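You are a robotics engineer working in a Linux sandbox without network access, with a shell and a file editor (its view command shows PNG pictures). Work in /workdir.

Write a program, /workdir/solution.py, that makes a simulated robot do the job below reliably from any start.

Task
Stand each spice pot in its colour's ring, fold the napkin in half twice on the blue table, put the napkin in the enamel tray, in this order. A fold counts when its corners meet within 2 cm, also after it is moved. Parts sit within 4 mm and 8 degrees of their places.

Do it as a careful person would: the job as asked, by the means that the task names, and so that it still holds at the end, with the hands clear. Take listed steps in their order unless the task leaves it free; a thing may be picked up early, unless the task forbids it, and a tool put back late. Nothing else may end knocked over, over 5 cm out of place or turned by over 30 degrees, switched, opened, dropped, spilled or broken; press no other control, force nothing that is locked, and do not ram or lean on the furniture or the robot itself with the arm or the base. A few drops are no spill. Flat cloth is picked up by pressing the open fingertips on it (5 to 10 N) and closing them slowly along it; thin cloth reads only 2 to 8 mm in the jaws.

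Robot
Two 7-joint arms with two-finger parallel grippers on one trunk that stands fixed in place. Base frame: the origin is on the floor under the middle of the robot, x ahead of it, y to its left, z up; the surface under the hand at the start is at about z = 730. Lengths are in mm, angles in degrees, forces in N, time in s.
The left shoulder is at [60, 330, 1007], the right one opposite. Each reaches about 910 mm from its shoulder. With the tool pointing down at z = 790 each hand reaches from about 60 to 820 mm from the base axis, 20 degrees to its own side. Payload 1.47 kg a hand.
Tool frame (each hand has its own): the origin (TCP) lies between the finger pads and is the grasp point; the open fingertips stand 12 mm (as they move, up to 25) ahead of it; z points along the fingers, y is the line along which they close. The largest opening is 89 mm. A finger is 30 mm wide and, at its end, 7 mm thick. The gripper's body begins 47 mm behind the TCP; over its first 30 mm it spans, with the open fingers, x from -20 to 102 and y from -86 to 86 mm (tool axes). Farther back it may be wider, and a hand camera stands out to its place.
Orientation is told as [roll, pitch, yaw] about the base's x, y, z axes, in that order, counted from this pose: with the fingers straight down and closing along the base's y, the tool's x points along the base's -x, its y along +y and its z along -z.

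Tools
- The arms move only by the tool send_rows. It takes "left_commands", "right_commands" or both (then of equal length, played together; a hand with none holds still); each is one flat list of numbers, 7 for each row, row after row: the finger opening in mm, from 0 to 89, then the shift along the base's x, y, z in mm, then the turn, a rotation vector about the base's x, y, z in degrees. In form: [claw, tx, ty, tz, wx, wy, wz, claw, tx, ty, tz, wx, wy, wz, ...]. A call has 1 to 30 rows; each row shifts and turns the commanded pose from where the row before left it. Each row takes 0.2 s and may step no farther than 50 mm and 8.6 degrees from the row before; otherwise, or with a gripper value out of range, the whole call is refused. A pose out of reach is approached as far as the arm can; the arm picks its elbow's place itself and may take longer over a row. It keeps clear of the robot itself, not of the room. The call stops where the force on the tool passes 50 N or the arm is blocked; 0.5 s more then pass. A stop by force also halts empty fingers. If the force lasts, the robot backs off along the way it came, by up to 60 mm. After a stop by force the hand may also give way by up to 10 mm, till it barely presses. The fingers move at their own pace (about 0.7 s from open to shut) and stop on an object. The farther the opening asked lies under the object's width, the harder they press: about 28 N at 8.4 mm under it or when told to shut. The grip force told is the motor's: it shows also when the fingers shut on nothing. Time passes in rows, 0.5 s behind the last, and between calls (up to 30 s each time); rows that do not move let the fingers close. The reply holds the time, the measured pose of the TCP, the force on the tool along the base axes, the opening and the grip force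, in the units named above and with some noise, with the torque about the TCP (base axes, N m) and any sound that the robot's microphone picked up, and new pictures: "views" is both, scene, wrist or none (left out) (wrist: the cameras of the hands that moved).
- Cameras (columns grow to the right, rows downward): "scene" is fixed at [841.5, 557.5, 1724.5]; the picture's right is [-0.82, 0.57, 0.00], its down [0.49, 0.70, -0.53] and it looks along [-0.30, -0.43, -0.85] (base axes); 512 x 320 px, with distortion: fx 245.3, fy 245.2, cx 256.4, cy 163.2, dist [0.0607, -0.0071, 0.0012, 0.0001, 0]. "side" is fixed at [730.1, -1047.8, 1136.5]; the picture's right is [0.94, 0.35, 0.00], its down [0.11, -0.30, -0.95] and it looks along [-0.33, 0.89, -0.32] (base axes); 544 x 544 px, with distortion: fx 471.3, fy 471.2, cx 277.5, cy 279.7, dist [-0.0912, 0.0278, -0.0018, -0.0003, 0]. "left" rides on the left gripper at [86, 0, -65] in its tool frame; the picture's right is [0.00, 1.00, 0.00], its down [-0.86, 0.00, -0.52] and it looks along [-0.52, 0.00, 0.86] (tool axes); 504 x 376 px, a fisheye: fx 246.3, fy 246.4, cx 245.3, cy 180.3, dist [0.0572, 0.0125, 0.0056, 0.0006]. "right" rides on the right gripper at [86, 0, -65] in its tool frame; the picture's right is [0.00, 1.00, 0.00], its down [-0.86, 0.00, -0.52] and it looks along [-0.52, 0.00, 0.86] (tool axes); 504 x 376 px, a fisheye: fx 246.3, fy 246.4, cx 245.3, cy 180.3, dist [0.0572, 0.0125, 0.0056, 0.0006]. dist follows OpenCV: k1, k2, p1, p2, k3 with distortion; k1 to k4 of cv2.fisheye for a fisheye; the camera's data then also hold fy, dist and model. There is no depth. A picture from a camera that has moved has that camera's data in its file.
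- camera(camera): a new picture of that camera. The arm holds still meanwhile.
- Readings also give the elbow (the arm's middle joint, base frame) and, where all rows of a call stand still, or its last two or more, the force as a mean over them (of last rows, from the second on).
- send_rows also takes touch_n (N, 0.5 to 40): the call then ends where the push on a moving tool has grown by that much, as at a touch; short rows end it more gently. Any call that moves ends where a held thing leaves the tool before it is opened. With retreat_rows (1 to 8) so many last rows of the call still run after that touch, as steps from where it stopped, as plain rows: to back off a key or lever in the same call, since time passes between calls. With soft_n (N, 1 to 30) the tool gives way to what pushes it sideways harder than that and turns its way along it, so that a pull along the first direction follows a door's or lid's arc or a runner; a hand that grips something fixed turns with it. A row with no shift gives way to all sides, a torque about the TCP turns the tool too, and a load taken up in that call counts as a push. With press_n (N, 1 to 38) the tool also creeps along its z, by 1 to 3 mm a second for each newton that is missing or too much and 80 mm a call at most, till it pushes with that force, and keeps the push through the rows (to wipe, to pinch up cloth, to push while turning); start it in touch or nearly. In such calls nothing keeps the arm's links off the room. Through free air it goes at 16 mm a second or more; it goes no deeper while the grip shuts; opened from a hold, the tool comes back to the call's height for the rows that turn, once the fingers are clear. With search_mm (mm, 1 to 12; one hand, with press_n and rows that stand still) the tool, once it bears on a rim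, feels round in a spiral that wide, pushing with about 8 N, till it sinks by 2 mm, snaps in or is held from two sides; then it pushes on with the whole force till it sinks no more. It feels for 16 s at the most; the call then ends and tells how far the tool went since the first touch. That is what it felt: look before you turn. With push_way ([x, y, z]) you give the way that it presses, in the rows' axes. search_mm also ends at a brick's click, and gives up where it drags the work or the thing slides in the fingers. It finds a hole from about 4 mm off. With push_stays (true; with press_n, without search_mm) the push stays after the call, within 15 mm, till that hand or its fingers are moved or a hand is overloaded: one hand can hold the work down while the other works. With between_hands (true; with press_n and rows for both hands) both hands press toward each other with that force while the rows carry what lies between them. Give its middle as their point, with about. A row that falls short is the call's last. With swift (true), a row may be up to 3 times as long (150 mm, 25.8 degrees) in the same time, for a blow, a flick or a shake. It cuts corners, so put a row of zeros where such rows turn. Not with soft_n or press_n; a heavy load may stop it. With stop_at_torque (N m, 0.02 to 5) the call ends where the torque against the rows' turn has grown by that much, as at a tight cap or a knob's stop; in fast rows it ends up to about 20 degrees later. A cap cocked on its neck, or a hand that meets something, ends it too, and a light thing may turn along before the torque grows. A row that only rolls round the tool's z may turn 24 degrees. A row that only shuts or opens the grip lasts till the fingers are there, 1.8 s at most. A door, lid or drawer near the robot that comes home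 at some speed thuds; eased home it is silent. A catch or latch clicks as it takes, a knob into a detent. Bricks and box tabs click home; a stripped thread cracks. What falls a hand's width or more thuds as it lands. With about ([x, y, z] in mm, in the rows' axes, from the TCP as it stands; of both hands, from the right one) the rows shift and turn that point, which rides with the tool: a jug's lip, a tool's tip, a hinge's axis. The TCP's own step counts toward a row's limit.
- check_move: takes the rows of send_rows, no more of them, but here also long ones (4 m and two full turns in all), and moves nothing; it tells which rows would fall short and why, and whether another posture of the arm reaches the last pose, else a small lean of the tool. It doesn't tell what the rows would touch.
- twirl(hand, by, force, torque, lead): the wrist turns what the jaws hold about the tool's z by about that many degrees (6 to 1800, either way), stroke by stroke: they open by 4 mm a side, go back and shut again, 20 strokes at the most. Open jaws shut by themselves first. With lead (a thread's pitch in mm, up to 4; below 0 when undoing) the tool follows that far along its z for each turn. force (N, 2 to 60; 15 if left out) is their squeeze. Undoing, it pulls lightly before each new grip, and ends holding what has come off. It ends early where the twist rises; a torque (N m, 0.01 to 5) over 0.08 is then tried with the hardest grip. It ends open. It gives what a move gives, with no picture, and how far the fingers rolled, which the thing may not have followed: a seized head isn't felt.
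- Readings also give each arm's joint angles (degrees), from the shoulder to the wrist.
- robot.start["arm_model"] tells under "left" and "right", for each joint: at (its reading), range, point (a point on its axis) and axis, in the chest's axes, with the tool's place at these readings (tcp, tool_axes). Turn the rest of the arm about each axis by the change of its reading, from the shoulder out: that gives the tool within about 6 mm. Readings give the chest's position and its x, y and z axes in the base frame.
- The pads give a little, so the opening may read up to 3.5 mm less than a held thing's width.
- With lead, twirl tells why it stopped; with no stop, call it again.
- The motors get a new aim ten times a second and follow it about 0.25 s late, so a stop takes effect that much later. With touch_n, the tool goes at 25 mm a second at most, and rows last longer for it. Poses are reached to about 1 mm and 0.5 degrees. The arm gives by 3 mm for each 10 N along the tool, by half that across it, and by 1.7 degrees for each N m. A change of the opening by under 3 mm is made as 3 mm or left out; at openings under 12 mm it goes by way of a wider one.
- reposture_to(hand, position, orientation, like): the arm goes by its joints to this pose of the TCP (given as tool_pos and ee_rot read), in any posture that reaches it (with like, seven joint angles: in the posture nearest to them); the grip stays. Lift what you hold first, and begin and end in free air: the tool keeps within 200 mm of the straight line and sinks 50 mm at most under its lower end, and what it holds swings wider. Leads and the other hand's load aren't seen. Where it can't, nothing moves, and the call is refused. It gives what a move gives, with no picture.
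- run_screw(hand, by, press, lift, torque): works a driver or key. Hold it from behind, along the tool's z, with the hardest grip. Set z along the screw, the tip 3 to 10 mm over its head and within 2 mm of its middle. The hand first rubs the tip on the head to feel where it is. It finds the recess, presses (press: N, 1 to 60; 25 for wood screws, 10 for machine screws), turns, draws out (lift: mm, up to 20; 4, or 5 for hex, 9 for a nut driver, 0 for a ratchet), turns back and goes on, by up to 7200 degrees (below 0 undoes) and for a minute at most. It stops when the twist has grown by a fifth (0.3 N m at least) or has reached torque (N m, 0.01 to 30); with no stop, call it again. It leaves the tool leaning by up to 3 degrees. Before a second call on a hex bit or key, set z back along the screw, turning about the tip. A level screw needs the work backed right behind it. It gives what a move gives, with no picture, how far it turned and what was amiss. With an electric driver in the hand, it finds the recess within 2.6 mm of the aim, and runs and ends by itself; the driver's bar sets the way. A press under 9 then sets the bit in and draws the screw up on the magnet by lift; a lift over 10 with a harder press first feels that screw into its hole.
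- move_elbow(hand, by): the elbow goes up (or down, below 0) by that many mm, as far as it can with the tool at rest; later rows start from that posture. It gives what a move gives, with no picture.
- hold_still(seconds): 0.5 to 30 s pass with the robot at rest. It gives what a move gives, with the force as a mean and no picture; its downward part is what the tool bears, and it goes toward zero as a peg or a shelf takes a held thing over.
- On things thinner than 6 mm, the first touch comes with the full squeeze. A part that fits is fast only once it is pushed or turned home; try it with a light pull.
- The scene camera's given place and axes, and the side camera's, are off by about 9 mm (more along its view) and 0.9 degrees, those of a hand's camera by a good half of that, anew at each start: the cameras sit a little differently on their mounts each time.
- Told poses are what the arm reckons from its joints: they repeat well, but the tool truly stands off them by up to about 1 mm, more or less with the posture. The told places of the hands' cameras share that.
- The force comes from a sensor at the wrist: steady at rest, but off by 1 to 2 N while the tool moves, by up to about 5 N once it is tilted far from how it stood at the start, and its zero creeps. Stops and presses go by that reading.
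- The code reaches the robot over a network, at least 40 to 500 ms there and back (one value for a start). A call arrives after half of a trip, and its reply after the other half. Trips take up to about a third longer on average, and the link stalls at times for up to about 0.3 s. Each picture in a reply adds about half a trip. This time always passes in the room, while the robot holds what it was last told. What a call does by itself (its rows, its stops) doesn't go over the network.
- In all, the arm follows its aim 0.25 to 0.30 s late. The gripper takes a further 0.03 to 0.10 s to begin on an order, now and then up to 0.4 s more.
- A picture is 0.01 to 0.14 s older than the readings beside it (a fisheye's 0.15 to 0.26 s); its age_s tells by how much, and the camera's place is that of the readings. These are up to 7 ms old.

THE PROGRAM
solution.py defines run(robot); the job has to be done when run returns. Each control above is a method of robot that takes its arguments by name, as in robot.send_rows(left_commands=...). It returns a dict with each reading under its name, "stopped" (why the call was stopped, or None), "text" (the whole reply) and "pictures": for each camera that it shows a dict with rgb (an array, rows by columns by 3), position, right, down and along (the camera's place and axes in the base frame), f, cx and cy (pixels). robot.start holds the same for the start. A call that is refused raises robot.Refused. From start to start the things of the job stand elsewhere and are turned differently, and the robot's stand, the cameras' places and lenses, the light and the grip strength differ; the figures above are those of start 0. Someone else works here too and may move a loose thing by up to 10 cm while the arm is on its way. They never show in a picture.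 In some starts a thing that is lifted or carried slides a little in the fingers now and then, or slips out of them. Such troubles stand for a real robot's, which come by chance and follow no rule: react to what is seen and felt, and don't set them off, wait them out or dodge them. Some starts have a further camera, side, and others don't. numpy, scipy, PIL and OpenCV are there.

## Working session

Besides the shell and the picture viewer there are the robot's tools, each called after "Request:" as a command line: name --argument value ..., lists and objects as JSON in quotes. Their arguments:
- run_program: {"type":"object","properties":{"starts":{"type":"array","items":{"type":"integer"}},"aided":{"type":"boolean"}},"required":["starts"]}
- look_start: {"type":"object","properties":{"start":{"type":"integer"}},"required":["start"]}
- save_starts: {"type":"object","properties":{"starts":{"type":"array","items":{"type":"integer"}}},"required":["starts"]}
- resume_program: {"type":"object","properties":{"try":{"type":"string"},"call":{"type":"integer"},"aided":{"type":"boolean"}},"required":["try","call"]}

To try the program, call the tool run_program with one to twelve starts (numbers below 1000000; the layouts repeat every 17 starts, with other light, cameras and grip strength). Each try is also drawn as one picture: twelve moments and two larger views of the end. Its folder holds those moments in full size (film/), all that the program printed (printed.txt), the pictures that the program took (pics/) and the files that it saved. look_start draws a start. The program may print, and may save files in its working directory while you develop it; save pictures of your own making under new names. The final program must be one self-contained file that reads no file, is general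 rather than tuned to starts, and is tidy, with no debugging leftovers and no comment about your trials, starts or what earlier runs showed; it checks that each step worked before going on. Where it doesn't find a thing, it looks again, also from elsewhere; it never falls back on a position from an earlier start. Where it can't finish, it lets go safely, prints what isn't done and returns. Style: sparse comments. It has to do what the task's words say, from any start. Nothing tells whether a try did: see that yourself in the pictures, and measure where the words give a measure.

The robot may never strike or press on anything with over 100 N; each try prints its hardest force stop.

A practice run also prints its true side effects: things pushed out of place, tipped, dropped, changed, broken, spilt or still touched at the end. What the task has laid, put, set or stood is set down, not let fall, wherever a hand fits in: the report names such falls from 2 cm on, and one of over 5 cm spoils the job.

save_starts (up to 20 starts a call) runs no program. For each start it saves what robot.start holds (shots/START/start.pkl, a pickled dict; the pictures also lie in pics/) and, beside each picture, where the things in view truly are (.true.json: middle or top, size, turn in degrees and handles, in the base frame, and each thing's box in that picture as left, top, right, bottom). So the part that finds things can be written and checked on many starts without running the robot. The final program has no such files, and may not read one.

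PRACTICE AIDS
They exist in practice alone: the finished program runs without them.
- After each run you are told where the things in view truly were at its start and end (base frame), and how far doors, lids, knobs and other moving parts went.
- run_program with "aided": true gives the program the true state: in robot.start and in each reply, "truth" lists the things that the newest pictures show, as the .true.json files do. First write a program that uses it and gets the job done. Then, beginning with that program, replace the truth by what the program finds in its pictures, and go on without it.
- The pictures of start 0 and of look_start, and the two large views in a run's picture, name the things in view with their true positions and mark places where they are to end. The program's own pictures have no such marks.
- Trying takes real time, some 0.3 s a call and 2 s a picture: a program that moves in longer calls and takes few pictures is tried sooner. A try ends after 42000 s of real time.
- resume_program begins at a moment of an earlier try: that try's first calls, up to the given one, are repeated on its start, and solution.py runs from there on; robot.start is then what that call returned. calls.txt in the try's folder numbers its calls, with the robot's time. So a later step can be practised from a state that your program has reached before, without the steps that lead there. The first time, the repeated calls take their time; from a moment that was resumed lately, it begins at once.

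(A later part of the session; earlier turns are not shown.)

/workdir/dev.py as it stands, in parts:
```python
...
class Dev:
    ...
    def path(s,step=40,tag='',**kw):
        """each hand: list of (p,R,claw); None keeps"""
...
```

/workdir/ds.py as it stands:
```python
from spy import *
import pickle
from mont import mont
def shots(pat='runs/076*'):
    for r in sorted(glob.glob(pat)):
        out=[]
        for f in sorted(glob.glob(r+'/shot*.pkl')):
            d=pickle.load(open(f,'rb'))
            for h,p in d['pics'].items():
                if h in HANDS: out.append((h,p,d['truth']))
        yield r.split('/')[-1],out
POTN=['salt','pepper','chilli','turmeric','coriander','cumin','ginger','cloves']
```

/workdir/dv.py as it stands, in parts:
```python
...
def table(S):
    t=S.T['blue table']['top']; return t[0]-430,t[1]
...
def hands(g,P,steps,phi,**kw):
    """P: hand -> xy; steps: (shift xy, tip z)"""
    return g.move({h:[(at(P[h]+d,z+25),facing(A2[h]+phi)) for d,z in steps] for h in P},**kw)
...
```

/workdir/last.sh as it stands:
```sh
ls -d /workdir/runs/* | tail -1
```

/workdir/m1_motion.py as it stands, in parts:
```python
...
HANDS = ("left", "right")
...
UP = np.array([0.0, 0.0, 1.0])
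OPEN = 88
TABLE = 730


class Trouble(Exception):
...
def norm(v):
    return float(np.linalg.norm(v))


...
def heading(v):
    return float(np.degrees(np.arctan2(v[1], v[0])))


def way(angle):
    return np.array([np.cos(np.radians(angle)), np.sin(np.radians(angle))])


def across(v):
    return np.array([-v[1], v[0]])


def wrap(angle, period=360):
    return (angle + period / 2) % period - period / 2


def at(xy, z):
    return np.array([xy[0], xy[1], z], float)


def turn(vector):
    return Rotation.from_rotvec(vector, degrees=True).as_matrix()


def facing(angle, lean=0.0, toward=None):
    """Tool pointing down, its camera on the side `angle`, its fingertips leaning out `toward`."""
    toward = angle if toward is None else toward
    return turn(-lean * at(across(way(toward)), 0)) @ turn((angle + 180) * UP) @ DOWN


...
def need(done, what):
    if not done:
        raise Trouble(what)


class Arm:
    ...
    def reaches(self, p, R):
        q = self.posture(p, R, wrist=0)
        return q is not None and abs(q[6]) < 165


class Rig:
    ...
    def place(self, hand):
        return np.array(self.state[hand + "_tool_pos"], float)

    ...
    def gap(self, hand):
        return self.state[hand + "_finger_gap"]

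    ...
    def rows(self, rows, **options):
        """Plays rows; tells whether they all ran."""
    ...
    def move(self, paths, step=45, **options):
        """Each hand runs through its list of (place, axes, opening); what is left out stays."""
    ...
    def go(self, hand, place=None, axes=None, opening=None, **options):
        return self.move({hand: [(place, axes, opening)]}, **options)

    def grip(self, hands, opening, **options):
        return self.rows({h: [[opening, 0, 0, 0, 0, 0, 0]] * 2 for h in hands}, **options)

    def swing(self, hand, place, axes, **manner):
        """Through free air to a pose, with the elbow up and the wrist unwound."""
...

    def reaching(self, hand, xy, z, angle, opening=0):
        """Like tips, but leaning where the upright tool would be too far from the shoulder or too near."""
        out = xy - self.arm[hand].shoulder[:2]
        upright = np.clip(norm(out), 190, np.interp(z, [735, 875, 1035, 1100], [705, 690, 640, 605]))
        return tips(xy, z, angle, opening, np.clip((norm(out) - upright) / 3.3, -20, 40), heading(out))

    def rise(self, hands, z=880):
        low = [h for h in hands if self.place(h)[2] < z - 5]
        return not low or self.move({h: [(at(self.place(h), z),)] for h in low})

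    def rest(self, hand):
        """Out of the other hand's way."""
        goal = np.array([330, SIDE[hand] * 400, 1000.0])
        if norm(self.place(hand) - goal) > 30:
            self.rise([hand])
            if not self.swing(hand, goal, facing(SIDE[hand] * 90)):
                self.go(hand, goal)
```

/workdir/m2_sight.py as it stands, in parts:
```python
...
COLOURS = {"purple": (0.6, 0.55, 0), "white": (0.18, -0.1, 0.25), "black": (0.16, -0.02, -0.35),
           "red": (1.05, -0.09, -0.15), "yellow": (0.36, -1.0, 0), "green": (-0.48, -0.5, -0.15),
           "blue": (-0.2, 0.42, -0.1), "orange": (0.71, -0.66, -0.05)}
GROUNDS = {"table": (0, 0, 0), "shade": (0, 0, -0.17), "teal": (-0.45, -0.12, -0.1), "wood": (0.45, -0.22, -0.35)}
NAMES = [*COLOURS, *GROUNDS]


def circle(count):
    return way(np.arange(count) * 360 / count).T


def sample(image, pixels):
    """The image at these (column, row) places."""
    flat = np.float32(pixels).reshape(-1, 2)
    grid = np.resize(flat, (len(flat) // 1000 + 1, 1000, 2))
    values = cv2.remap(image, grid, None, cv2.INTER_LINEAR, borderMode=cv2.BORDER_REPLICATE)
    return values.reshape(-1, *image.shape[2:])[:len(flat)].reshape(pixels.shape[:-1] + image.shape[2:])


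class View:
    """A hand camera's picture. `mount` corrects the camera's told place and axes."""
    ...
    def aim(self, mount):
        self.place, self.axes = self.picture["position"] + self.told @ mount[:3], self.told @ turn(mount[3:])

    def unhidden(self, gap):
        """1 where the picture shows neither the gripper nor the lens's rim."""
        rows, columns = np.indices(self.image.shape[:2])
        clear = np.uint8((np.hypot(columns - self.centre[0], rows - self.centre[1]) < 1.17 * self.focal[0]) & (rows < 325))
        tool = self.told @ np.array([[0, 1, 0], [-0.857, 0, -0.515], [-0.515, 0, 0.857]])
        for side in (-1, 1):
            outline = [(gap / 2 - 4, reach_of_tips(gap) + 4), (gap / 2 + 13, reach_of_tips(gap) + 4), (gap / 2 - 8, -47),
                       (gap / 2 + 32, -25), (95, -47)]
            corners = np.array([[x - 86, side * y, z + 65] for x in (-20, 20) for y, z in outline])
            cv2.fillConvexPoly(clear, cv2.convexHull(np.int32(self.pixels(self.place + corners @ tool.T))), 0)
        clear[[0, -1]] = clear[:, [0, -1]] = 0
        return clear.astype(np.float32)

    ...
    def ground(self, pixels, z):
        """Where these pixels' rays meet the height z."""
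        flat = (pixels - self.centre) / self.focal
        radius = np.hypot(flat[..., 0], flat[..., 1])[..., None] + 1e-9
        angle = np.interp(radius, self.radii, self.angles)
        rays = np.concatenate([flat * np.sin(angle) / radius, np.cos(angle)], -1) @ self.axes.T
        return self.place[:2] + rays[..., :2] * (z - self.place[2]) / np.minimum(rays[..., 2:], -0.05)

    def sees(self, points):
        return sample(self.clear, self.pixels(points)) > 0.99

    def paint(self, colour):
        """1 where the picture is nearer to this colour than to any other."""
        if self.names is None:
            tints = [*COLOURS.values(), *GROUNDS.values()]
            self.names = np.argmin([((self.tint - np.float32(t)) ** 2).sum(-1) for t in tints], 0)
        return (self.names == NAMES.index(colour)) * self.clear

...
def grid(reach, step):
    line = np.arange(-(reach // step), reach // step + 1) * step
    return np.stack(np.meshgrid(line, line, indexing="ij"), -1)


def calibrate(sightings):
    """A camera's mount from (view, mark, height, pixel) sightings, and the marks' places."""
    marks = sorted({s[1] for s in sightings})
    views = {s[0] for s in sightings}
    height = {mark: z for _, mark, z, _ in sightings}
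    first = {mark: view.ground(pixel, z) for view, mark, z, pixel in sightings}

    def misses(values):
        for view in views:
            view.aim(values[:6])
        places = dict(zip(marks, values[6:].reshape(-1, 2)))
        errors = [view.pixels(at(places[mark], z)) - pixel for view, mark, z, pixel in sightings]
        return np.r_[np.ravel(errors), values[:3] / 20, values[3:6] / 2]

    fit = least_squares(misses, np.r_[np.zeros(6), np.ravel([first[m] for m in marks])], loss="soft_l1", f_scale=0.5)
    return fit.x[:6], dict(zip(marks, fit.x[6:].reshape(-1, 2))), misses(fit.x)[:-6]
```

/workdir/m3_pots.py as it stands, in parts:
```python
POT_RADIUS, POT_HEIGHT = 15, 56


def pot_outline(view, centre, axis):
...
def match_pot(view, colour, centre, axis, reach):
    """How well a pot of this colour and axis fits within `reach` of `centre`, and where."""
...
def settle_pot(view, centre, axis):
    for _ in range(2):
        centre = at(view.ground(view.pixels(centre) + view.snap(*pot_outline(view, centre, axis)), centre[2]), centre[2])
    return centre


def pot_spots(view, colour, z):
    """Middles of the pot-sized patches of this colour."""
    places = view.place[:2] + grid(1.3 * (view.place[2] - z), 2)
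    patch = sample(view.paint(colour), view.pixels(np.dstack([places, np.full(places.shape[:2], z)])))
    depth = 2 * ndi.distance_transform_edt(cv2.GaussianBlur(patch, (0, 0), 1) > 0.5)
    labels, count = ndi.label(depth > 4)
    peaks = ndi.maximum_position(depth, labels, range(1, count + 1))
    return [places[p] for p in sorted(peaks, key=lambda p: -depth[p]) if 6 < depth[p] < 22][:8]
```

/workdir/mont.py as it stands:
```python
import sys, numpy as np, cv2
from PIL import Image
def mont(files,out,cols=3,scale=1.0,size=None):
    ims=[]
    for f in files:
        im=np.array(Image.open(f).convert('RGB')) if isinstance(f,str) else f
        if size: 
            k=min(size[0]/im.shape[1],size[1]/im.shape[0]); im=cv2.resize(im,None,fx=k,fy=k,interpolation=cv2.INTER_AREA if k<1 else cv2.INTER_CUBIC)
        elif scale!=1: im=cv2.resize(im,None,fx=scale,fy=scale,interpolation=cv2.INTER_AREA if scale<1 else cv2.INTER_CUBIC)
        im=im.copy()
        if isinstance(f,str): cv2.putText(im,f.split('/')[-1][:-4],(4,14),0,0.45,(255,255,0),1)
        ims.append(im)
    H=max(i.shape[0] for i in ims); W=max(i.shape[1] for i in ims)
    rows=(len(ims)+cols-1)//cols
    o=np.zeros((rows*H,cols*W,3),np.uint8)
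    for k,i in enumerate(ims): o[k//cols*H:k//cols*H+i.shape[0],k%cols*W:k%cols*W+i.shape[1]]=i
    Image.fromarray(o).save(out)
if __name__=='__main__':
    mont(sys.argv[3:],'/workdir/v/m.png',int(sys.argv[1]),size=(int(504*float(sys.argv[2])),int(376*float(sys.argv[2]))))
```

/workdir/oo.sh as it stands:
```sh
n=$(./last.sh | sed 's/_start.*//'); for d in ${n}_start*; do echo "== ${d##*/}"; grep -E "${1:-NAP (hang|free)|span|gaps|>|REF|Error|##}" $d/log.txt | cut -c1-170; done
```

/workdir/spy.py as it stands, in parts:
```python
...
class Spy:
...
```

View /workdir/v/m.png

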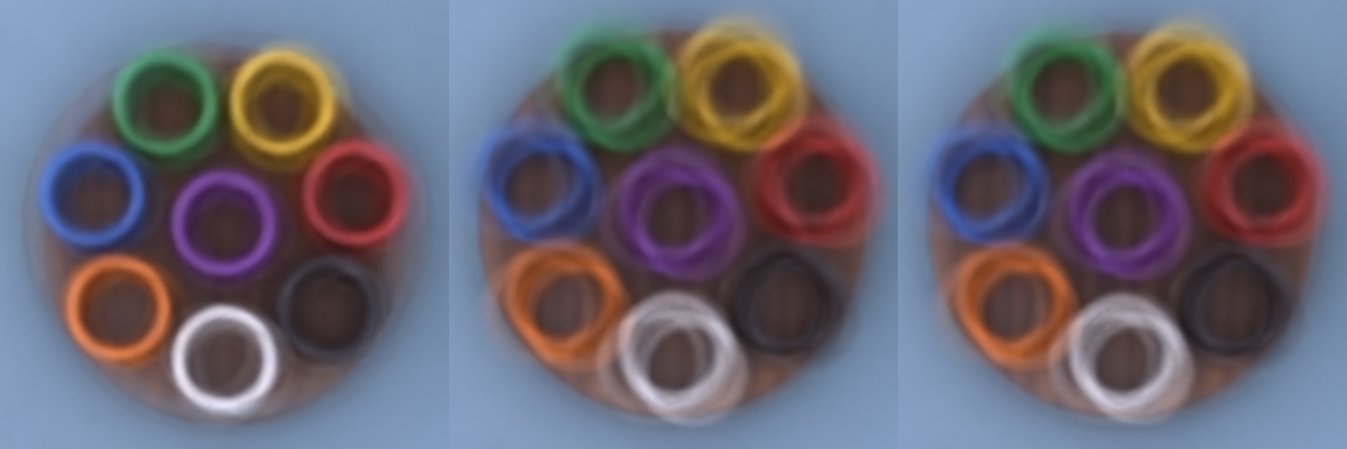

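```bash
cd /workdir && python3 - <<'E'
s=open('m2_sight.py').read()
s=s.replace('''    def sees(self, points):
        return sample(self.clear, self.pixels(points)) > 0.99
''','''    def read(self, image, places, z):
        """What an image of this view shows at these places of the height z."""
        return sample(image, self.pixels(np.concatenate([places, np.full_like(places[..., :1], z, float)], -1)))

    def sees(self, places, z):
        return self.read(self.clear, places, z) > 0.99
''')
old=s[s.index("def calibrate("):]
new='''def spot_filter(radius, width, step):
    """Averages over a ring; over a disc if `radius` is 0."""
    kernel = np.float32(abs(np.linalg.norm(grid(radius + width + step, step), axis=-1) - radius) <= width)
    return kernel / kernel.sum()
'''
s=s.replace(old,new)
open('m2_sight.py','w').write(s)
s=open('m3_pots.py').read()
s=s.replace("sample(view.paint(colour), view.pixels(np.dstack([places, np.full(places.shape[:2], z)])))","view.read(view.paint(colour), places, z)")
s=s.replace("POT_RADIUS, POT_HEIGHT = 15, 56\n","POT_RADIUS, POT_HEIGHT = 15, 56\nSTAND, RING, RING_TOP, SEAT = 77, 18.5, TABLE + 26, TABLE + 11\n")
s+='''

def rings_at(pose):
    """The rings' middles for the stand's x, y and turn."""
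    return pose[:2] + np.vstack([[0, 0], 54 * way(pose[2] + np.arange(7) * 360 / 7).T])


def best_pose(maps, places, turns):
    """The stand's pose at which the rings' maps sum highest, and their mean there."""
    best, step, size = (-1, None), places[1, 0, 0] - places[0, 0, 0], len(places)
    maps = [np.pad(m, 40) for m in maps]
    for angle in turns:
        starts = 40 + np.int32(np.round(rings_at(np.array([0, 0, angle])) / step))
        total = sum(m[i:i + size, j:j + size] for m, (i, j) in zip(maps, starts)) / len(maps)
        if total.max() > best[0]:
            best = total.max(), np.r_[places.reshape(-1, 2)[total.argmax()], angle]
    return best


def ring_points(view, middles):
    """Points on the crests of the rings near these middles, and how clear each is."""
    spokes, steps = circle(32), np.arange(-3.5, 3.6, 0.25)
    lines = middles[:, None, None] + spokes[:, None] * (RING + steps[:, None])
    light = view.read(cv2.GaussianBlur(view.image.max(-1), (0, 0), 0.6), lines, RING_TOP)
    height = light.max(-1) - np.maximum(light[..., 0], light[..., -1])
    crest = np.maximum(light - (light.max(-1) - 0.5 * height - 1e-3)[..., None], 0)
    points = middles[:, None] + spokes * (RING + crest @ steps / crest.sum(-1))[..., None]
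    return points, np.minimum(height / 25, 1) * view.sees(points, RING_TOP)


def settle_stand(view, pose, weights=np.ones(8)):
    for _ in range(3):
        points, clear = ring_points(view, rings_at(pose))
        misses = lambda p: np.r_[((np.linalg.norm(points - rings_at(p)[:, None], axis=-1) - RING) * clear * weights[:, None]).ravel(),
                                 0.1 * (p - pose)]
        pose = least_squares(misses, pose, loss="cauchy", f_scale=0.4).x
    return pose


def empty_stand(view):
    """The empty stand's pose, its white ring the first of the outer ones, and its rings' colours; or None."""
    places = view.place[:2] + grid(1.7 * (view.place[2] - RING_TOP), 2)
    light = view.read(np.log(view.image.max(-1) + 8), places, RING_TOP)
    crest = spot_filter(RING, 2, 2)
    ridge = cv2.filter2D(light, -1, crest) - np.maximum(*[cv2.filter2D(light, -1, spot_filter(r, 2, 2)) for r in (12, 24.5)])
    score, pose = best_pose([np.clip(ridge, 0, 0.15) * view.sees(places, RING_TOP)] * 8, places, np.arange(0, 51, 3))
    if score < 0.06 or not view.sees(pose[:2] + 76 * circle(12), RING_TOP).all():
        return None
    pose = settle_stand(view, pose)
    tints = np.median(view.read(view.tint, rings_at(pose)[:, None] + RING * circle(24), RING_TOP), 1)
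    _, order = linear_sum_assignment(((tints[:, None] - list(COLOURS.values())) ** 2).sum(-1))
    colours = [NAMES[k] for k in order]
    first = max(colours.index("white"), 1)
    return pose + [0, 0, (first - 1) * 360 / 7], colours[:1] + colours[first:] + colours[1:first]


def calibrate(views, poses, fixed=None):
    """A camera's mount, the stand's pose and the worst view's misfit, from views of the empty stand."""
    values = np.r_[np.zeros(6), poses[0] if fixed is None else fixed]
    for _ in range(2):
        crests = [ring_points(view, rings_at(pose)) for view, pose in zip(views, poses)]
        pixels = [v.pixels(np.insert(points, 2, RING_TOP, -1)) for v, (points, _) in zip(views, crests)]

        def misses(values):
            middles, out = rings_at(values[6:] if fixed is None else fixed)[:, None], []
            for view, pixel, (_, clear) in zip(views, pixels, crests):
                view.aim(values[:6])
                out.append((np.linalg.norm(view.ground(pixel, RING_TOP) - middles, axis=-1) - RING) * clear)
            return np.r_[np.ravel(out), values[:3] / 3, values[3:6] * 3]

        for scale in (5, 0.5):
            values = least_squares(misses, values, loss="soft_l1", f_scale=scale).x
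        poses = [values[6:]] * len(views)
        errors = misses(values)[:-6].reshape(len(views), -1)
    return values[:6], values[6:], np.sqrt((errors ** 2).mean(1)).max()
'''
open('m3_pots.py','w').write(s)
E
cat > t7.py <<'E'
from ds import *
import ds
np.set_printoptions(precision=2)
for name,sh in shots():
    T=sh[-1][2]; st=T['spice stand']; true=np.r_[st['centre'][:2],st['yaw']]; t0=time.time(); F={'left':[],'right':[]}; note=[]
    for k,(h,p,_) in enumerate(sh):
        v=View(p,np.zeros(6),88.5); r=empty_stand(v); vis=v.sees(true[:2]+80*circle(12),756).all(); ob=norm(true[:2]-v.place[:2])/(v.place[2]-756)
        if r is None:
            if vis and ob<1.5: note.append(f'miss{k}({ob:.1f})')
        elif norm(r[0][:2]-true[:2])>25 or abs(wrap(r[0][2]-true[2]))>5 or r[1]!=['purple','white','black','red','yellow','green','blue','orange']: note.append(f'BAD{k}({ob:.1f}) {r}')
        elif ob<1.3: F[h].append((v,r[0]))
    t1=time.time(); m,pose,e=calibrate(*zip(*F['right'])); d=pose-true; d[2]=wrap(d[2])
    print(name,len(F['right']),len(F['left']),note,m,d,round(e,2),f'{t1-t0:.1f} {time.time()-t1:.1f}')
    if F['left']: m,_,e=calibrate(*zip(*F['left']),fixed=pose); print('        left',m,round(e,2))
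E
python3 t7.py
```

```text
076_start102 3 3 [] [ 4.46  6.22  0.85  0.07  0.16 -0.07] [ 0.58 -0.35 -0.05] 0.3 1.8 0.1
        left [ 8.56  3.27  0.2  -0.09 -0.8  -0.35] 0.45
076_start103 3 3 [] [-1.15  1.9  -2.13  0.45  0.35 -0.09] [-0.06 -0.12 -0.17] 0.32 2.1 0.1
        left [-3.43  3.66 13.7   0.03  0.07  0.21] 0.35
076_start104 4 3 [] [1.09 1.23 9.66 0.47 0.14 0.19] [ 0.51 -0.55 -0.71] 0.34 1.9 0.2
        left [ 3.71  6.97 10.65 -0.   -0.14 -0.08] 0.66
076_start105 2 3 [] [-4.17 -1.4   7.2   0.32 -0.27 -0.08] [-1.59 -2.07  0.49] 0.33 1.8 0.1
        left [-3.51 -0.89 -0.29 -0.65  0.33  0.85] 0.52
076_start106 4 3 [] [ 7.31 -2.99  9.47 -0.15 -0.61 -0.56] [-0.72  0.33 -0.01] 0.34 2.1 0.2
        left [ 1.47 -0.93 -8.96  0.16 -0.03  0.77] 0.35
076_start107 4 1 [] [-0.14  2.03  3.49  0.48 -0.32 -0.91] [-0.59  0.23  0.47] 0.31 1.7 0.1
        left [ 1.69 -2.36 -6.5   0.22  0.48  0.14] 0.27
076_start108 5 1 [] [ -6.78   1.68 -11.2    0.32   0.22  -0.12] [ 0.84 -0.31  0.01] 0.37 2.0 0.2
        left [ 0.55 -4.41  2.17  0.47 -0.4   0.49] 0.26
076_start109 3 2 ['miss9(1.0)'] [-0.51  0.19 -2.9  -0.2  -0.13  0.17] [-1.48 -0.52  0.51] 0.3 2.1 0.1
        left [ 0.06  0.36  7.85  0.28  0.45 -0.58] 0.3
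076_start110 3 2 [] [ 0.61  0.23  5.89  0.7  -0.16  0.23] [ 0.04 -0.1  -0.2 ] 0.29 2.0 0.1
        left [-0.25  3.08  4.51 -0.54 -0.34  0.46] 0.41
076_start111 2 3 [] [ 1.65  3.02 -3.93 -0.44  0.16  0.05] [-0.54 -1.78 -0.28] 0.33 1.9 0.1
        left [-2.51  2.16  0.38  0.69  0.22  0.32] 0.57
076_start113 4 0 [] [-7.6  -6.5  -7.44 -0.18  0.7   0.72] [-0.1   0.01 -0.11] 0.63 1.8 0.1
076_start117 3 0 [] [ 1.63  1.44  3.6   0.46  0.29 -0.86] [-0.39  0.2   0.4 ] 0.3 2.2 0.1
```

```bash
cd /workdir && python3 - <<'E'
from ds import *
ims=[]
for name,sh in shots():
    T=sh[-1][2]; t=T['blue table']['top']; P=grid(900,5)[80:-80]+[640,-40]; free=np.zeros(P.shape[:2]); seen=free.copy()
    for k,(h,p,_) in enumerate(sh):
        if k in(4,5,6,7,8,9): continue
        v=View(p,np.zeros(6),88.5); tt=v.read(v.tint,P,730); ok=v.sees(P,730)&(np.linalg.norm(P-v.place[:2],axis=-1)<1.5*(v.place[2]-730))
        f=(np.hypot(tt[...,0],tt[...,1])<0.09)&(abs(tt[...,2])<.25); free+=f&ok; seen+=ok
    im=np.zeros((*seen.shape,3),np.uint8); im[seen>0]=(120,0,0); im[free>0]=(0,120,0); im[(free>0)&(free>=seen*.5)]=(255,255,255)
    a=(np.array(t[:2])-P[0,0])/5; cv2.rectangle(im,(int(a[1]-128),int(a[0]-86)),(int(a[1]+128),int(a[0]+86)),(0,100,255),1); ims.append(im[::-1,::-1].copy())
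mont(ims,'v/m.png',4,scale=1.0)
E
```

```text
(no output)
```

View /workdir/v/m.png

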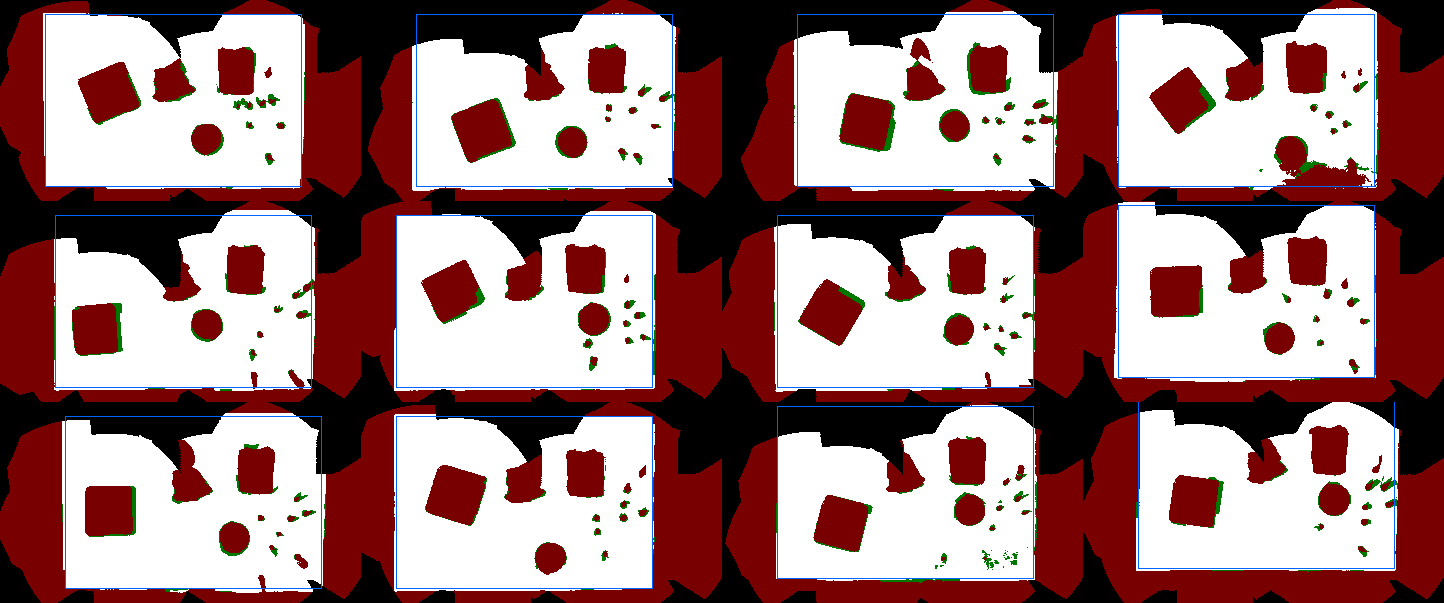

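```bash
cd /workdir && python3 - <<'E'
s=open('m1_motion.py').read()
s=s.replace('''    def reaching(self, hand''','''    def fly(self, hand, place, axes):
        """Up, over and down to a pose."""
        self.rise([hand], HIGH)
        return self.swing(hand, at(place, max(place[2], HIGH)), axes) and (place[2] >= HIGH or self.go(hand, place))

    def flies(self, hand, place, axes):
        return all(self.arm[hand].reaches(at(place, z), axes) for z in {max(place[2], HIGH), place[2]})

    def bearing(self, hand, xy):
        return heading(xy[:2] - self.arm[hand].shoulder[:2])

    def reaching(self, hand''').replace("TABLE = 730\n","TABLE = 730\nHIGH = TABLE + 160\n")
open('m1_motion.py','w').write(s)
s=open('m2_sight.py').read()
s+='''

class Eyes:
    """The hands' cameras, and a map of where they have seen the bare table."""

    def __init__(self, rig):
        self.rig, self.mount = rig, {h: np.zeros(6) for h in HANDS}
        self.places = grid(900, 5)[70:-70] + [650, -50]
        self.bare, self.seen = np.zeros((2, *self.places.shape[:2]), bool)

    def view(self, hand):
        return View(self.rig.robot.camera(camera=hand)["pictures"][hand], self.mount[hand], self.rig.gap(hand))

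    def look(self, hand, target, distance, twist=0, slant=19):
        """A view of `target`, which lies `slant` degrees off the fingers' line; None if the hand cannot get there."""
        rig, out = self.rig, self.rig.bearing(hand, target)
        offset = CAMERA + distance * np.array([-np.sin(np.radians(slant)), 0, np.cos(np.radians(slant))])
        for lean in (0, 10, -10, 20, 30, -20, 40, 50, 60):
            axes = facing(out + twist, lean, out)
            place = target - axes @ offset
            if place[2] > TABLE + 125 and rig.flies(hand, place, axes):
                return self.view(hand) if rig.fly(hand, place, axes) else None
        return None

    def chart(self, view):
        tint = view.read(view.tint, self.places, TABLE)
        near = np.linalg.norm(self.places - view.place[:2], axis=-1) < 1.4 * (view.place[2] - TABLE)
        seen = near & view.sees(self.places, TABLE)
        self.seen |= seen
        self.bare |= seen & (np.hypot(tint[..., 0], tint[..., 1]) < 0.1) & (abs(tint[..., 2]) < 0.25)

    def room(self, places, small=0):
        """How far these places are from anything but bare table and things under `small` across."""
        blocked = ~self.bare
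        if small:
            blocked = cv2.morphologyEx(np.uint8(blocked), cv2.MORPH_OPEN, np.uint8(spot_filter(0, small / 2, 5) > 0)) > 0
        room = np.float32(5 * ndi.distance_transform_edt(~blocked))
        return sample(room, ((places - self.places[0, 0]) / 5)[..., ::-1])
'''
s=s.replace("NAMES = [*COLOURS, *GROUNDS]\n","NAMES = [*COLOURS, *GROUNDS]\nCAMERA = np.array([86.0, 0, -65])\n").replace("np.array([[x - 86, side * y, z + 65] for x in (-20, 20) for y, z in outline])","[[x, side * y, z] for x in (-20, 20) for y, z in outline] - CAMERA")
open('m2_sight.py','w').write(s)
s=open('m3_pots.py').read()
s=s.replace('''                out.append((np.linalg.norm(view.ground(pixel, RING_TOP) - middles, axis=-1) - RING) * clear)
            return np.r_[np.ravel(out), values[:3] / 3, values[3:6] * 3]

        for scale in (5, 0.5):
            values = least_squares(misses, values, loss="soft_l1", f_scale=scale).x
''','''                out.append((np.linalg.norm(view.ground(pixel, RING_TOP) - middles, axis=-1) - RING) * clear)
            return np.r_[np.arcsinh(np.ravel(out)), values[:3] * 0.5, values[3:6] * 6]

        values = least_squares(misses, values).x
''')
s+='''

def find_stand(view, colours, filled):
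    """The stand's pose by the colours of its rings and of the pots in them, or None."""
    places = view.place[:2] + grid(1.5 * (view.place[2] - RING_TOP), 2)
    maps = [cv2.filter2D(view.read(view.paint(c), places, z), -1, spot_filter(*shape, 2)) for c in colours
            for z, shape in [(SEAT + POT_HEIGHT, (0, 12)) if c in filled else (RING_TOP, (RING, 2))]]
    score, pose = best_pose(maps, places, range(0, 360, 3))
    return pose if score > 0.45 else None


def find_pot(view, colour, allowed):
    """The best fit of an upright pot of this colour at an allowed place: its score and middle."""
    best = 0, None
    for spot in filter(allowed, pot_spots(view, colour, TABLE + POT_HEIGHT)):
        _, centre = match_pot(view, colour, at(spot, TABLE + POT_HEIGHT / 2), UP, 20)
        best = max(best, match_pot(view, colour, centre, UP, 6), key=lambda fit: fit[0])
    return best
'''
open('m3_pots.py','w').write(s)
E
cat > m4_spices.py <<'E'
GRIP = POT_HEIGHT - 8
SURVEY = [(430, -250), (700, -250), (700, -580), (400, -580), (430, 50), (700, 50)]


class Spices:
    """The right hand stands the pots in their rings."""

    def __init__(self, rig, eyes):
        self.rig, self.eyes = rig, eyes
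        self.stand, self.colours, self.filled, self.spots = None, None, set(), {}

    def sight_stand(self):
        for spot in SURVEY:
            view = self.eyes.look("right", at(spot, TABLE), 360)
            found = view and empty_stand(view)
            if found:
                self.stand, self.colours = found
                return
        raise Trouble("the spice stand was not found")

    def views_of_stand(self, hand, looks):
        views = filter(None, (self.eyes.look(hand, at(self.stand, RING_TOP), *look) for look in looks))
        return [(view, found[0]) for view in views if (found := empty_stand(view))]

    def calibrate(self):
        """Finds the stand, and from several views of it how the cameras truly sit on the hands."""
        rig, eyes = self.rig, self.eyes
        for _ in range(3):
            rig.rest("left")
            self.sight_stand()
            seen = self.views_of_stand("right", [(300, -50, 28), (190, -125, 17), (190, -35, 17), (190, 55, 17),
                                                 (210, 135, 17), (300, 40, 5)])
            if len(seen) < 3:
                continue
            eyes.mount["right"], self.stand, misfit = calibrate(*zip(*seen))
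            print("   ## cal", len(seen), eyes.mount["right"], self.stand, misfit)
            rig.rest("right")
            seen = self.views_of_stand("left", [(330, 0, 5), (260, 0, 25), (330, -70, 19), (330, 70, 19)])
            if misfit < 0.55 and seen:
                eyes.mount["left"], _, misfit = calibrate(*zip(*seen), fixed=self.stand)
                print("   ## cal", len(seen), eyes.mount["left"], misfit)
                if misfit < 0.8:
                    return rig.rest("left")
        raise Trouble("the cameras could not be checked against the spice stand")

    def loose(self, spot):
        return norm(spot - self.stand[:2]) > STAND + 8 and self.eyes.room(spot, small=90) > 0

    def survey(self, colours):
        """Looks over the table till pots of all these colours are seen."""
        best, views = dict.fromkeys(colours, (0.3, None)), []
        for count, spot in enumerate(SURVEY):
            if count >= 4 and all(centre is not None for _, centre in best.values()):
                break
            if view := self.eyes.look("right", at(spot, TABLE), 360):
                self.eyes.chart(view)
                for colour in colours:
                    best[colour] = max(best[colour], find_pot(view, colour, self.loose), key=lambda fit: fit[0])
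        print("   ## survey", {c: (round(float(s), 2), None if p is None else p[:2].round().tolist()) for c, (s, p) in best.items()})
        self.spots.update({c: centre[:2] for c, (_, centre) in best.items() if centre is not None})

    def approach(self, colour):
        """The heading and lean of the hand that leave its fingers most room round this pot."""
        spot, out = self.spots[colour], self.rig.bearing("right", self.spots[colour])
        others = np.array([s for c, s in self.spots.items() if c != colour] + [[0, 0]])
        choices = []
        for twist in range(-90, 91, 15):
            fingers = spot + np.array([[x, y] for x in (-15, 0, 15) for y in (-36, -25, 25, 36)]) @ [way(out + twist), way(out + twist + 90)]
            room = min(np.linalg.norm(fingers[:, None] - others, axis=-1).min() - POT_RADIUS, self.eyes.room(fingers, 70).min() + 5, 18)
            choices += [(abs(twist) / 30 + abs(lean) / 3 - room, out + twist, lean) for lean in (0, 10, 20, 30, 40)]
        for _, angle, lean in sorted(choices):
            if self.rig.flies("right", at(spot, TABLE + GRIP), facing(angle, lean)):
                return angle, lean
        raise Trouble(f"the {colour} pot is out of reach")

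    def take(self, colour):
        """Picks the pot up; gives the hand's lean."""
        rig = self.rig
        for _ in range(4):
            angle, lean = self.approach(colour)
            guess, axes = self.spots[colour], facing(angle, lean)
            need(rig.fly("right", at(guess - 30 * way(angle), TABLE + 130), axes), f"the hand could not get over the {colour} pot")
            view = self.eyes.view("right")
            score, centre = find_pot(view, colour, self.loose)
            if score < 0.4:
                print("   ## not seen", colour, score)
                self.survey([colour])
                continue
            self.spots[colour] = spot = settle_pot(view, centre, UP)[:2]
            print("   ## pot", colour, spot, round(score, 2), angle, lean)
            if norm(spot - guess) > 12:
                continue
            rig.move({"right": [(at(spot, TABLE + z), axes, 48) for z in (115, 90)]})
            if rig.go("right", at(spot, TABLE + GRIP), touch_n=4):
                rig.grip(["right"], 20)
                if 25 < rig.gap("right") < 33:
                    need(rig.rise(["right"], HIGH), f"the {colour} pot slipped from the fingers")
                    return lean
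            rig.grip(["right"], 48)
            rig.rise(["right"], HIGH)
            rig.grip(["right"], OPEN)
        raise Trouble(f"the {colour} pot could not be picked up")

    def carry(self, spot, angle, lean):
        """Takes the held pot over `spot`, upright, the wrist turning through its middle."""
        rig = self.rig
        middle = (rig.place("right")[:2] + spot) / 2
        twists = [wrap(a - rig.bearing("right", p)) for a, p in ((heading(rig.axes("right")[:, 0]), rig.place("right")), (angle, spot))]
        return rig.move({"right": [(at(middle, HIGH), facing(rig.bearing("right", middle) + np.mean(twists), lean)),
                                   (at(spot, HIGH), facing(angle, lean))]}, step=35)

    def put(self, colour, lean):
        rig, index = self.rig, self.colours.index(colour)
        for _ in range(4):
            ring, out = rings_at(self.stand)[index], rig.bearing("right", self.stand)
            angle = out + (wrap(heading(ring - self.stand[:2]) + 90 - out, 180) if index else 0)
            need(self.carry(ring - (55 - lean) * way(angle), angle, lean), f"the {colour} pot slipped from the fingers")
            view = self.eyes.view("right")
            pose = find_stand(view, self.colours, self.filled)
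            need(pose is not None, "the spice stand is not where it was")
            self.stand = settle_stand(view, pose, np.array([(c not in self.filled) * (1 + (c == colour)) for c in self.colours]))
            print("   ## stand", self.stand, pose)
            if norm(rings_at(self.stand)[index] - ring) < 10:
                break
        ring = rings_at(self.stand)[index]
        need(rig.move({"right": [(at(ring, z + GRIP),) for z in (SEAT + POT_HEIGHT + 15, RING_TOP + 8)]}, step=25), "slipped")
        rig.go("right", at(ring, SEAT + GRIP - 4), touch_n=3)
        if rig.place("right")[2] > SEAT + GRIP + 6:
            print("   ## rim")
            rig.rows({"right": [[20, *STILL]] * 3}, press_n=8, search_mm=5, push_way=[0, 0, -1])
        print("   ## depth", rig.place("right")[2] - SEAT - GRIP)
        rig.grip(["right"], 40)
        rig.rise(["right"], HIGH)
        rig.grip(["right"], OPEN)
        self.filled.add(colour)
        del self.spots[colour]
E
cat > solution.py <<'E'
import sys; sys.path.insert(0,'/workdir')
from spy import *
def run(robot):
    S=Spy(robot); g=Rig(S); e=Eyes(g); sp=Spices(g,e)
    sp.calibrate(); sp.survey(list(COLOURS))
    for c in ['purple','black','blue','green','red','orange','yellow','white']:
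        print('   ## ---',c)
        try: sp.put(c,sp.take(c))
        except Trouble as t:
            print('   ## TROUBLE',t); S.camera(camera='right'); g.rise(['right'],HIGH); g.grip(['right'],OPEN); e.look('right',at(g.place('right'),TABLE),300)
    e.look('right',at(sp.stand,TABLE),260,0,8)
E
```

```text
(no output)
```

Request:
run_program --starts '[0,13]' --aided true

```text
start 0: the program crashed; ended at 126 s after 90 calls; force stops 0; side effects: none; picture: runs/077_start0/film.png
truly, at the start (base frame, mm): spice stand middle [447.0, -171.0, 743.0], turned -123.0 degrees; salt pot middle [770.0, -473.0, 758.0], turned 158.0 degrees; pepper pot middle [609.0, -325.0, 758.0], turned -73.0 degrees; chilli pot middle [518.0, -535.0, 758.0], turned -17.0 degrees; turmeric pot middle [613.0, -380.0, 758.0], turned -84.0 degrees; coriander pot middle [519.0, -387.0, 758.0], turned -47.0 degrees; cumin pot middle [634.0, -497.0, 758.0], turned -143.0 degrees; ginger pot middle [623.0, -446.0, 758.0], turned 89.0 degrees; cloves pot middle [365.0, -483.0, 758.0], turned 134.0 degrees; napkin middle [670.0, 318.0, 749.0], its own corners [[560.0, 372.0, 735.0], [618.0, 172.0, 735.0], [775.0, 237.0, 735.0], [717.0, 450.0, 735.0]], 39% lying open; blue table top [640.0, -5.0, 730.0], turned -90.0 degrees; linen tray top [673.0, 318.0, 734.0], turned -67.0 degrees; yellow t-shirt middle [730.0, 3.0, 763.0], its own corners (two of the hem, then the upper outer ends) [[677.0, -76.0, 732.0], [657.0, 99.0, 735.0], [725.0, 70.0, 731.0], [733.0, -19.0, 731.0]], the middle of its top edge [747.0, 67.0, 732.0], 18% lying open; enamel tray middle [673.0, 318.0, 742.0], turned -67.0 degrees
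truly, at the end (base frame, mm): spice stand middle [447.0, -171.0, 743.0], turned -123.0 degrees; salt pot middle [770.0, -473.0, 758.0], turned 158.0 degrees; pepper pot middle [609.0, -325.0, 758.0], turned -73.0 degrees; chilli pot middle [518.0, -535.0, 758.0], turned -17.0 degrees; turmeric pot middle [613.0, -380.0, 758.0], turned -84.0 degrees; coriander pot middle [519.0, -387.0, 758.0], turned -47.0 degrees; cumin pot middle [634.0, -497.0, 758.0], turned -143.0 degrees; ginger pot middle [623.0, -446.0, 758.0], turned 89.0 degrees; cloves pot middle [365.0, -483.0, 758.0], turned 134.0 degrees; napkin middle [670.0, 318.0, 749.0], its own corners [[560.0, 372.0, 735.0], [618.0, 172.0, 735.0], [775.0, 237.0, 735.0], [717.0, 450.0, 735.0]], 39% lying open; blue table top [640.0, -5.0, 730.0], turned -90.0 degrees; linen tray top [673.0, 318.0, 734.0], turned -67.0 degrees; yellow t-shirt middle [730.0, 3.0, 763.0], its own corners (two of the hem, then the upper outer ends) [[677.0, -76.0, 732.0], [657.0, 99.0, 735.0], [725.0, 70.0, 731.0], [733.0, -19.0, 731.0]], the middle of its top edge [747.0, 67.0, 732.0], 18% lying open; inner sleeve middle [470.0, -715.0, 767.0], turned 0.0 degrees; folded teal t-shirt middle [778.0, -312.0, 761.0], turned -89.0 degrees; folded teal t-shirt middle [789.0, -319.0, 740.0], turned -91.0 degrees
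Traceback (most recent call last):
  File "solution.py", line 5, in run
    sp.calibrate(); sp.survey(list(COLOURS))
    ~~~~~~~~~~~~^^
  File "lib", line 547, in calibrate
spy.Trouble: the cameras could not be checked against the spice stand

start 13: the program ran to its end; ended at 329 s after 197 calls; force stops 0; side effects: none; picture: runs/077_start13/film.png
truly, at the start (base frame, mm): spice stand middle [417.0, -263.0, 743.0], turned -81.0 degrees; salt pot middle [539.0, -377.0, 758.0], turned 176.0 degrees; pepper pot middle [856.0, -465.0, 758.0], turned 2.0 degrees; chilli pot middle [788.0, -598.0, 758.0], turned 139.0 degrees; turmeric pot middle [568.0, -492.0, 758.0], turned 66.0 degrees; coriander pot middle [636.0, -505.0, 758.0], turned 23.0 degrees; cumin pot middle [630.0, -433.0, 758.0], turned 44.0 degrees; ginger pot middle [567.0, -432.0, 758.0], turned -78.0 degrees; cloves pot middle [570.0, -147.0, 758.0], turned -159.0 degrees; napkin middle [519.0, 296.0, 749.0], its own corners [[436.0, 386.0, 735.0], [416.0, 179.0, 735.0], [586.0, 182.0, 735.0], [610.0, 402.0, 735.0]], 39% lying open; blue table top [690.0, -5.0, 730.0], turned -90.0 degrees; linen tray top [521.0, 295.0, 734.0], turned -88.0 degrees; enamel tray middle [521.0, 295.0, 742.0], turned -88.0 degrees; inner sleeve middle [520.0, -715.0, 767.0], turned 0.0 degrees; flame spreader middle [505.0, -810.0, 743.0], turned 0.0 degrees; yellow t-shirt middle [780.0, 3.0, 763.0], its own corners (two of the hem, then the upper outer ends) [[727.0, -76.0, 732.0], [707.0, 99.0, 735.0], [775.0, 70.0, 731.0], [783.0, -19.0, 731.0]], the middle of its top edge [797.0, 67.0, 732.0], 18% lying open
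truly, at the end (base frame, mm): spice stand middle [422.0, -265.0, 743.0], turned -85.0 degrees; salt pot middle [427.0, -320.0, 770.0], turned -175.0 degrees; pepper pot middle [466.0, -296.0, 770.0], turned 55.0 degrees; chilli pot middle [475.0, -250.0, 770.0], turned 87.0 degrees; turmeric pot middle [441.0, -215.0, 770.0], turned 62.0 degrees; coriander pot middle [395.0, -219.0, 770.0], turned 71.0 degrees; cumin pot middle [368.0, -258.0, 770.0], turned 136.0 degrees; ginger pot middle [384.0, -303.0, 770.0], turned -69.0 degrees; cloves pot middle [422.0, -266.0, 770.0], turned -163.0 degrees; napkin middle [519.0, 296.0, 749.0], its own corners [[436.0, 386.0, 735.0], [416.0, 179.0, 735.0], [586.0, 182.0, 735.0], [610.0, 402.0, 735.0]], 39% lying open; blue table top [690.0, -5.0, 730.0], turned -90.0 degrees; linen tray top [521.0, 295.0, 734.0], turned -88.0 degrees; enamel tray middle [521.0, 295.0, 742.0], turned -88.0 degrees
```

```bash
cd /workdir && ./oo.sh '##|>|REF|stopped in row [0-9]+ \(right hand\): the h|Error'
```

```text
== 077_start0
   ## cal 5 [-5.1  4.  -4.1 -0.5  0.1  0.1] [ 446.8 -171.8  237.5] 0.3106080177548357
   ## cal 3 [-5.   1.8 10.5 -0.5  0.6  0.1] 1.029202482349544
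   ## cal 5 [-5.8  4.  -4.1 -0.5  0.2  0.1] [ 446.6 -171.5  237.5] 0.3445125238539918
   ## cal 3 [-3.1  1.7 10.8 -0.6  0.3 -0.1] 0.8935869746768001
   ## cal 5 [-5.8  4.5 -4.5 -0.4  0.3 -0.1] [ 446.6 -172.   237.8] 0.3399509601074701
   ## cal 3 [-4.4  0.  10.8 -0.9  0.6 -0.2] 0.8199395634649627
== 077_start13
   ## cal 6 [-4.1  1.5 -0.5  0.3 -0.3  0.4] [ 416.5 -263.5  279. ] 0.29598685542138903
   ## cal 4 [-4.3  2.9 -2.5 -0.2  0.4  0.8] 0.865037380675875
   ## cal 6 [-2.9  0.7 -0.6  0.1 -0.8  0.7] [ 416.5 -263.5  278.5] 0.3381458982524974
   ## cal 4 [-2.8  1.1 -1.3 -0.5  0.1  1.3] 0.4710082733393827
   ## survey {'purple': (0.86, [568.0, -145.0]), 'white': (1.0, [540.0, -375.0]), 'black': (0.87, [856.0, -467.0]), 'red': (0.97, [788.0, -599.0]), 'yellow': (0.88, [568.
   ## --- purple
   ## pot purple [ 570.1 -147.3] 0.8 20.047037931352317 0
   ## stand [ 416.8 -263.7  278.3] [ 417.4 -263.1  279. ]
   ## rim
     > the right tool went since the first touch: [5.0, -2.9, 0.0]
   ## depth 23.5
   ## --- black
   ## pot black [ 854.7 -465.9] 1.0 -9.758142620746021 30
   ## pot black [ 767.6 -477.5] 0.89 -9.70234728102638 30
   ## pot black [ 769.1 -478.5] 0.77 -11.779894485770377 10
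   ## stand [ 421.9 -265.8  274.3] [ 423.  -266.2  273. ]
   ## depth 1.6000000000000227
   ## --- blue
   ## pot blue [ 629.8 -433.4] 0.89 -10.503274895243196 0
   ## stand [ 421.6 -266.6  274.1] [ 422.3 -266.3  273. ]
   ## depth -0.39999999999997726
   ## --- green
   ## pot green [ 636.1 -506. ] 0.81 -17.094418187704253 0
   ## stand [ 421.7 -266.3  274.3] [ 422.  -265.8  273. ]
   ## depth 1.6000000000000227
   ## --- red
   ## pot red [ 787.2 -598.6] 0.95 -20.29341869715677 20
   ## stand [ 422.  -264.9  274.3] [ 424.3 -263.9  273. ]
   ## depth 0.5
   ## --- orange
   ## pot orange [ 566.4 -432.7] 0.76 -56.245805865849356 0
   ## stand [ 422.1 -266.5  274.2] [ 422.7 -266.7  273. ]
   ## depth 0.7000000000000455
   ## --- yellow
   ## pot yellow [ 568.  -492.5] 0.77 -17.82377791107436 0
   ## stand [ 421.7 -265.6  274.2] [ 423.3 -265.5  273. ]
   ## depth 1.7000000000000455
   ## --- white
   ## pot white [ 539.2 -377.1] 0.82 -5.378942143897924 0
   ## stand [ 421.1 -266.8  275.8] [ 421.3 -266.6  276. ]
   ## depth 1.5
```

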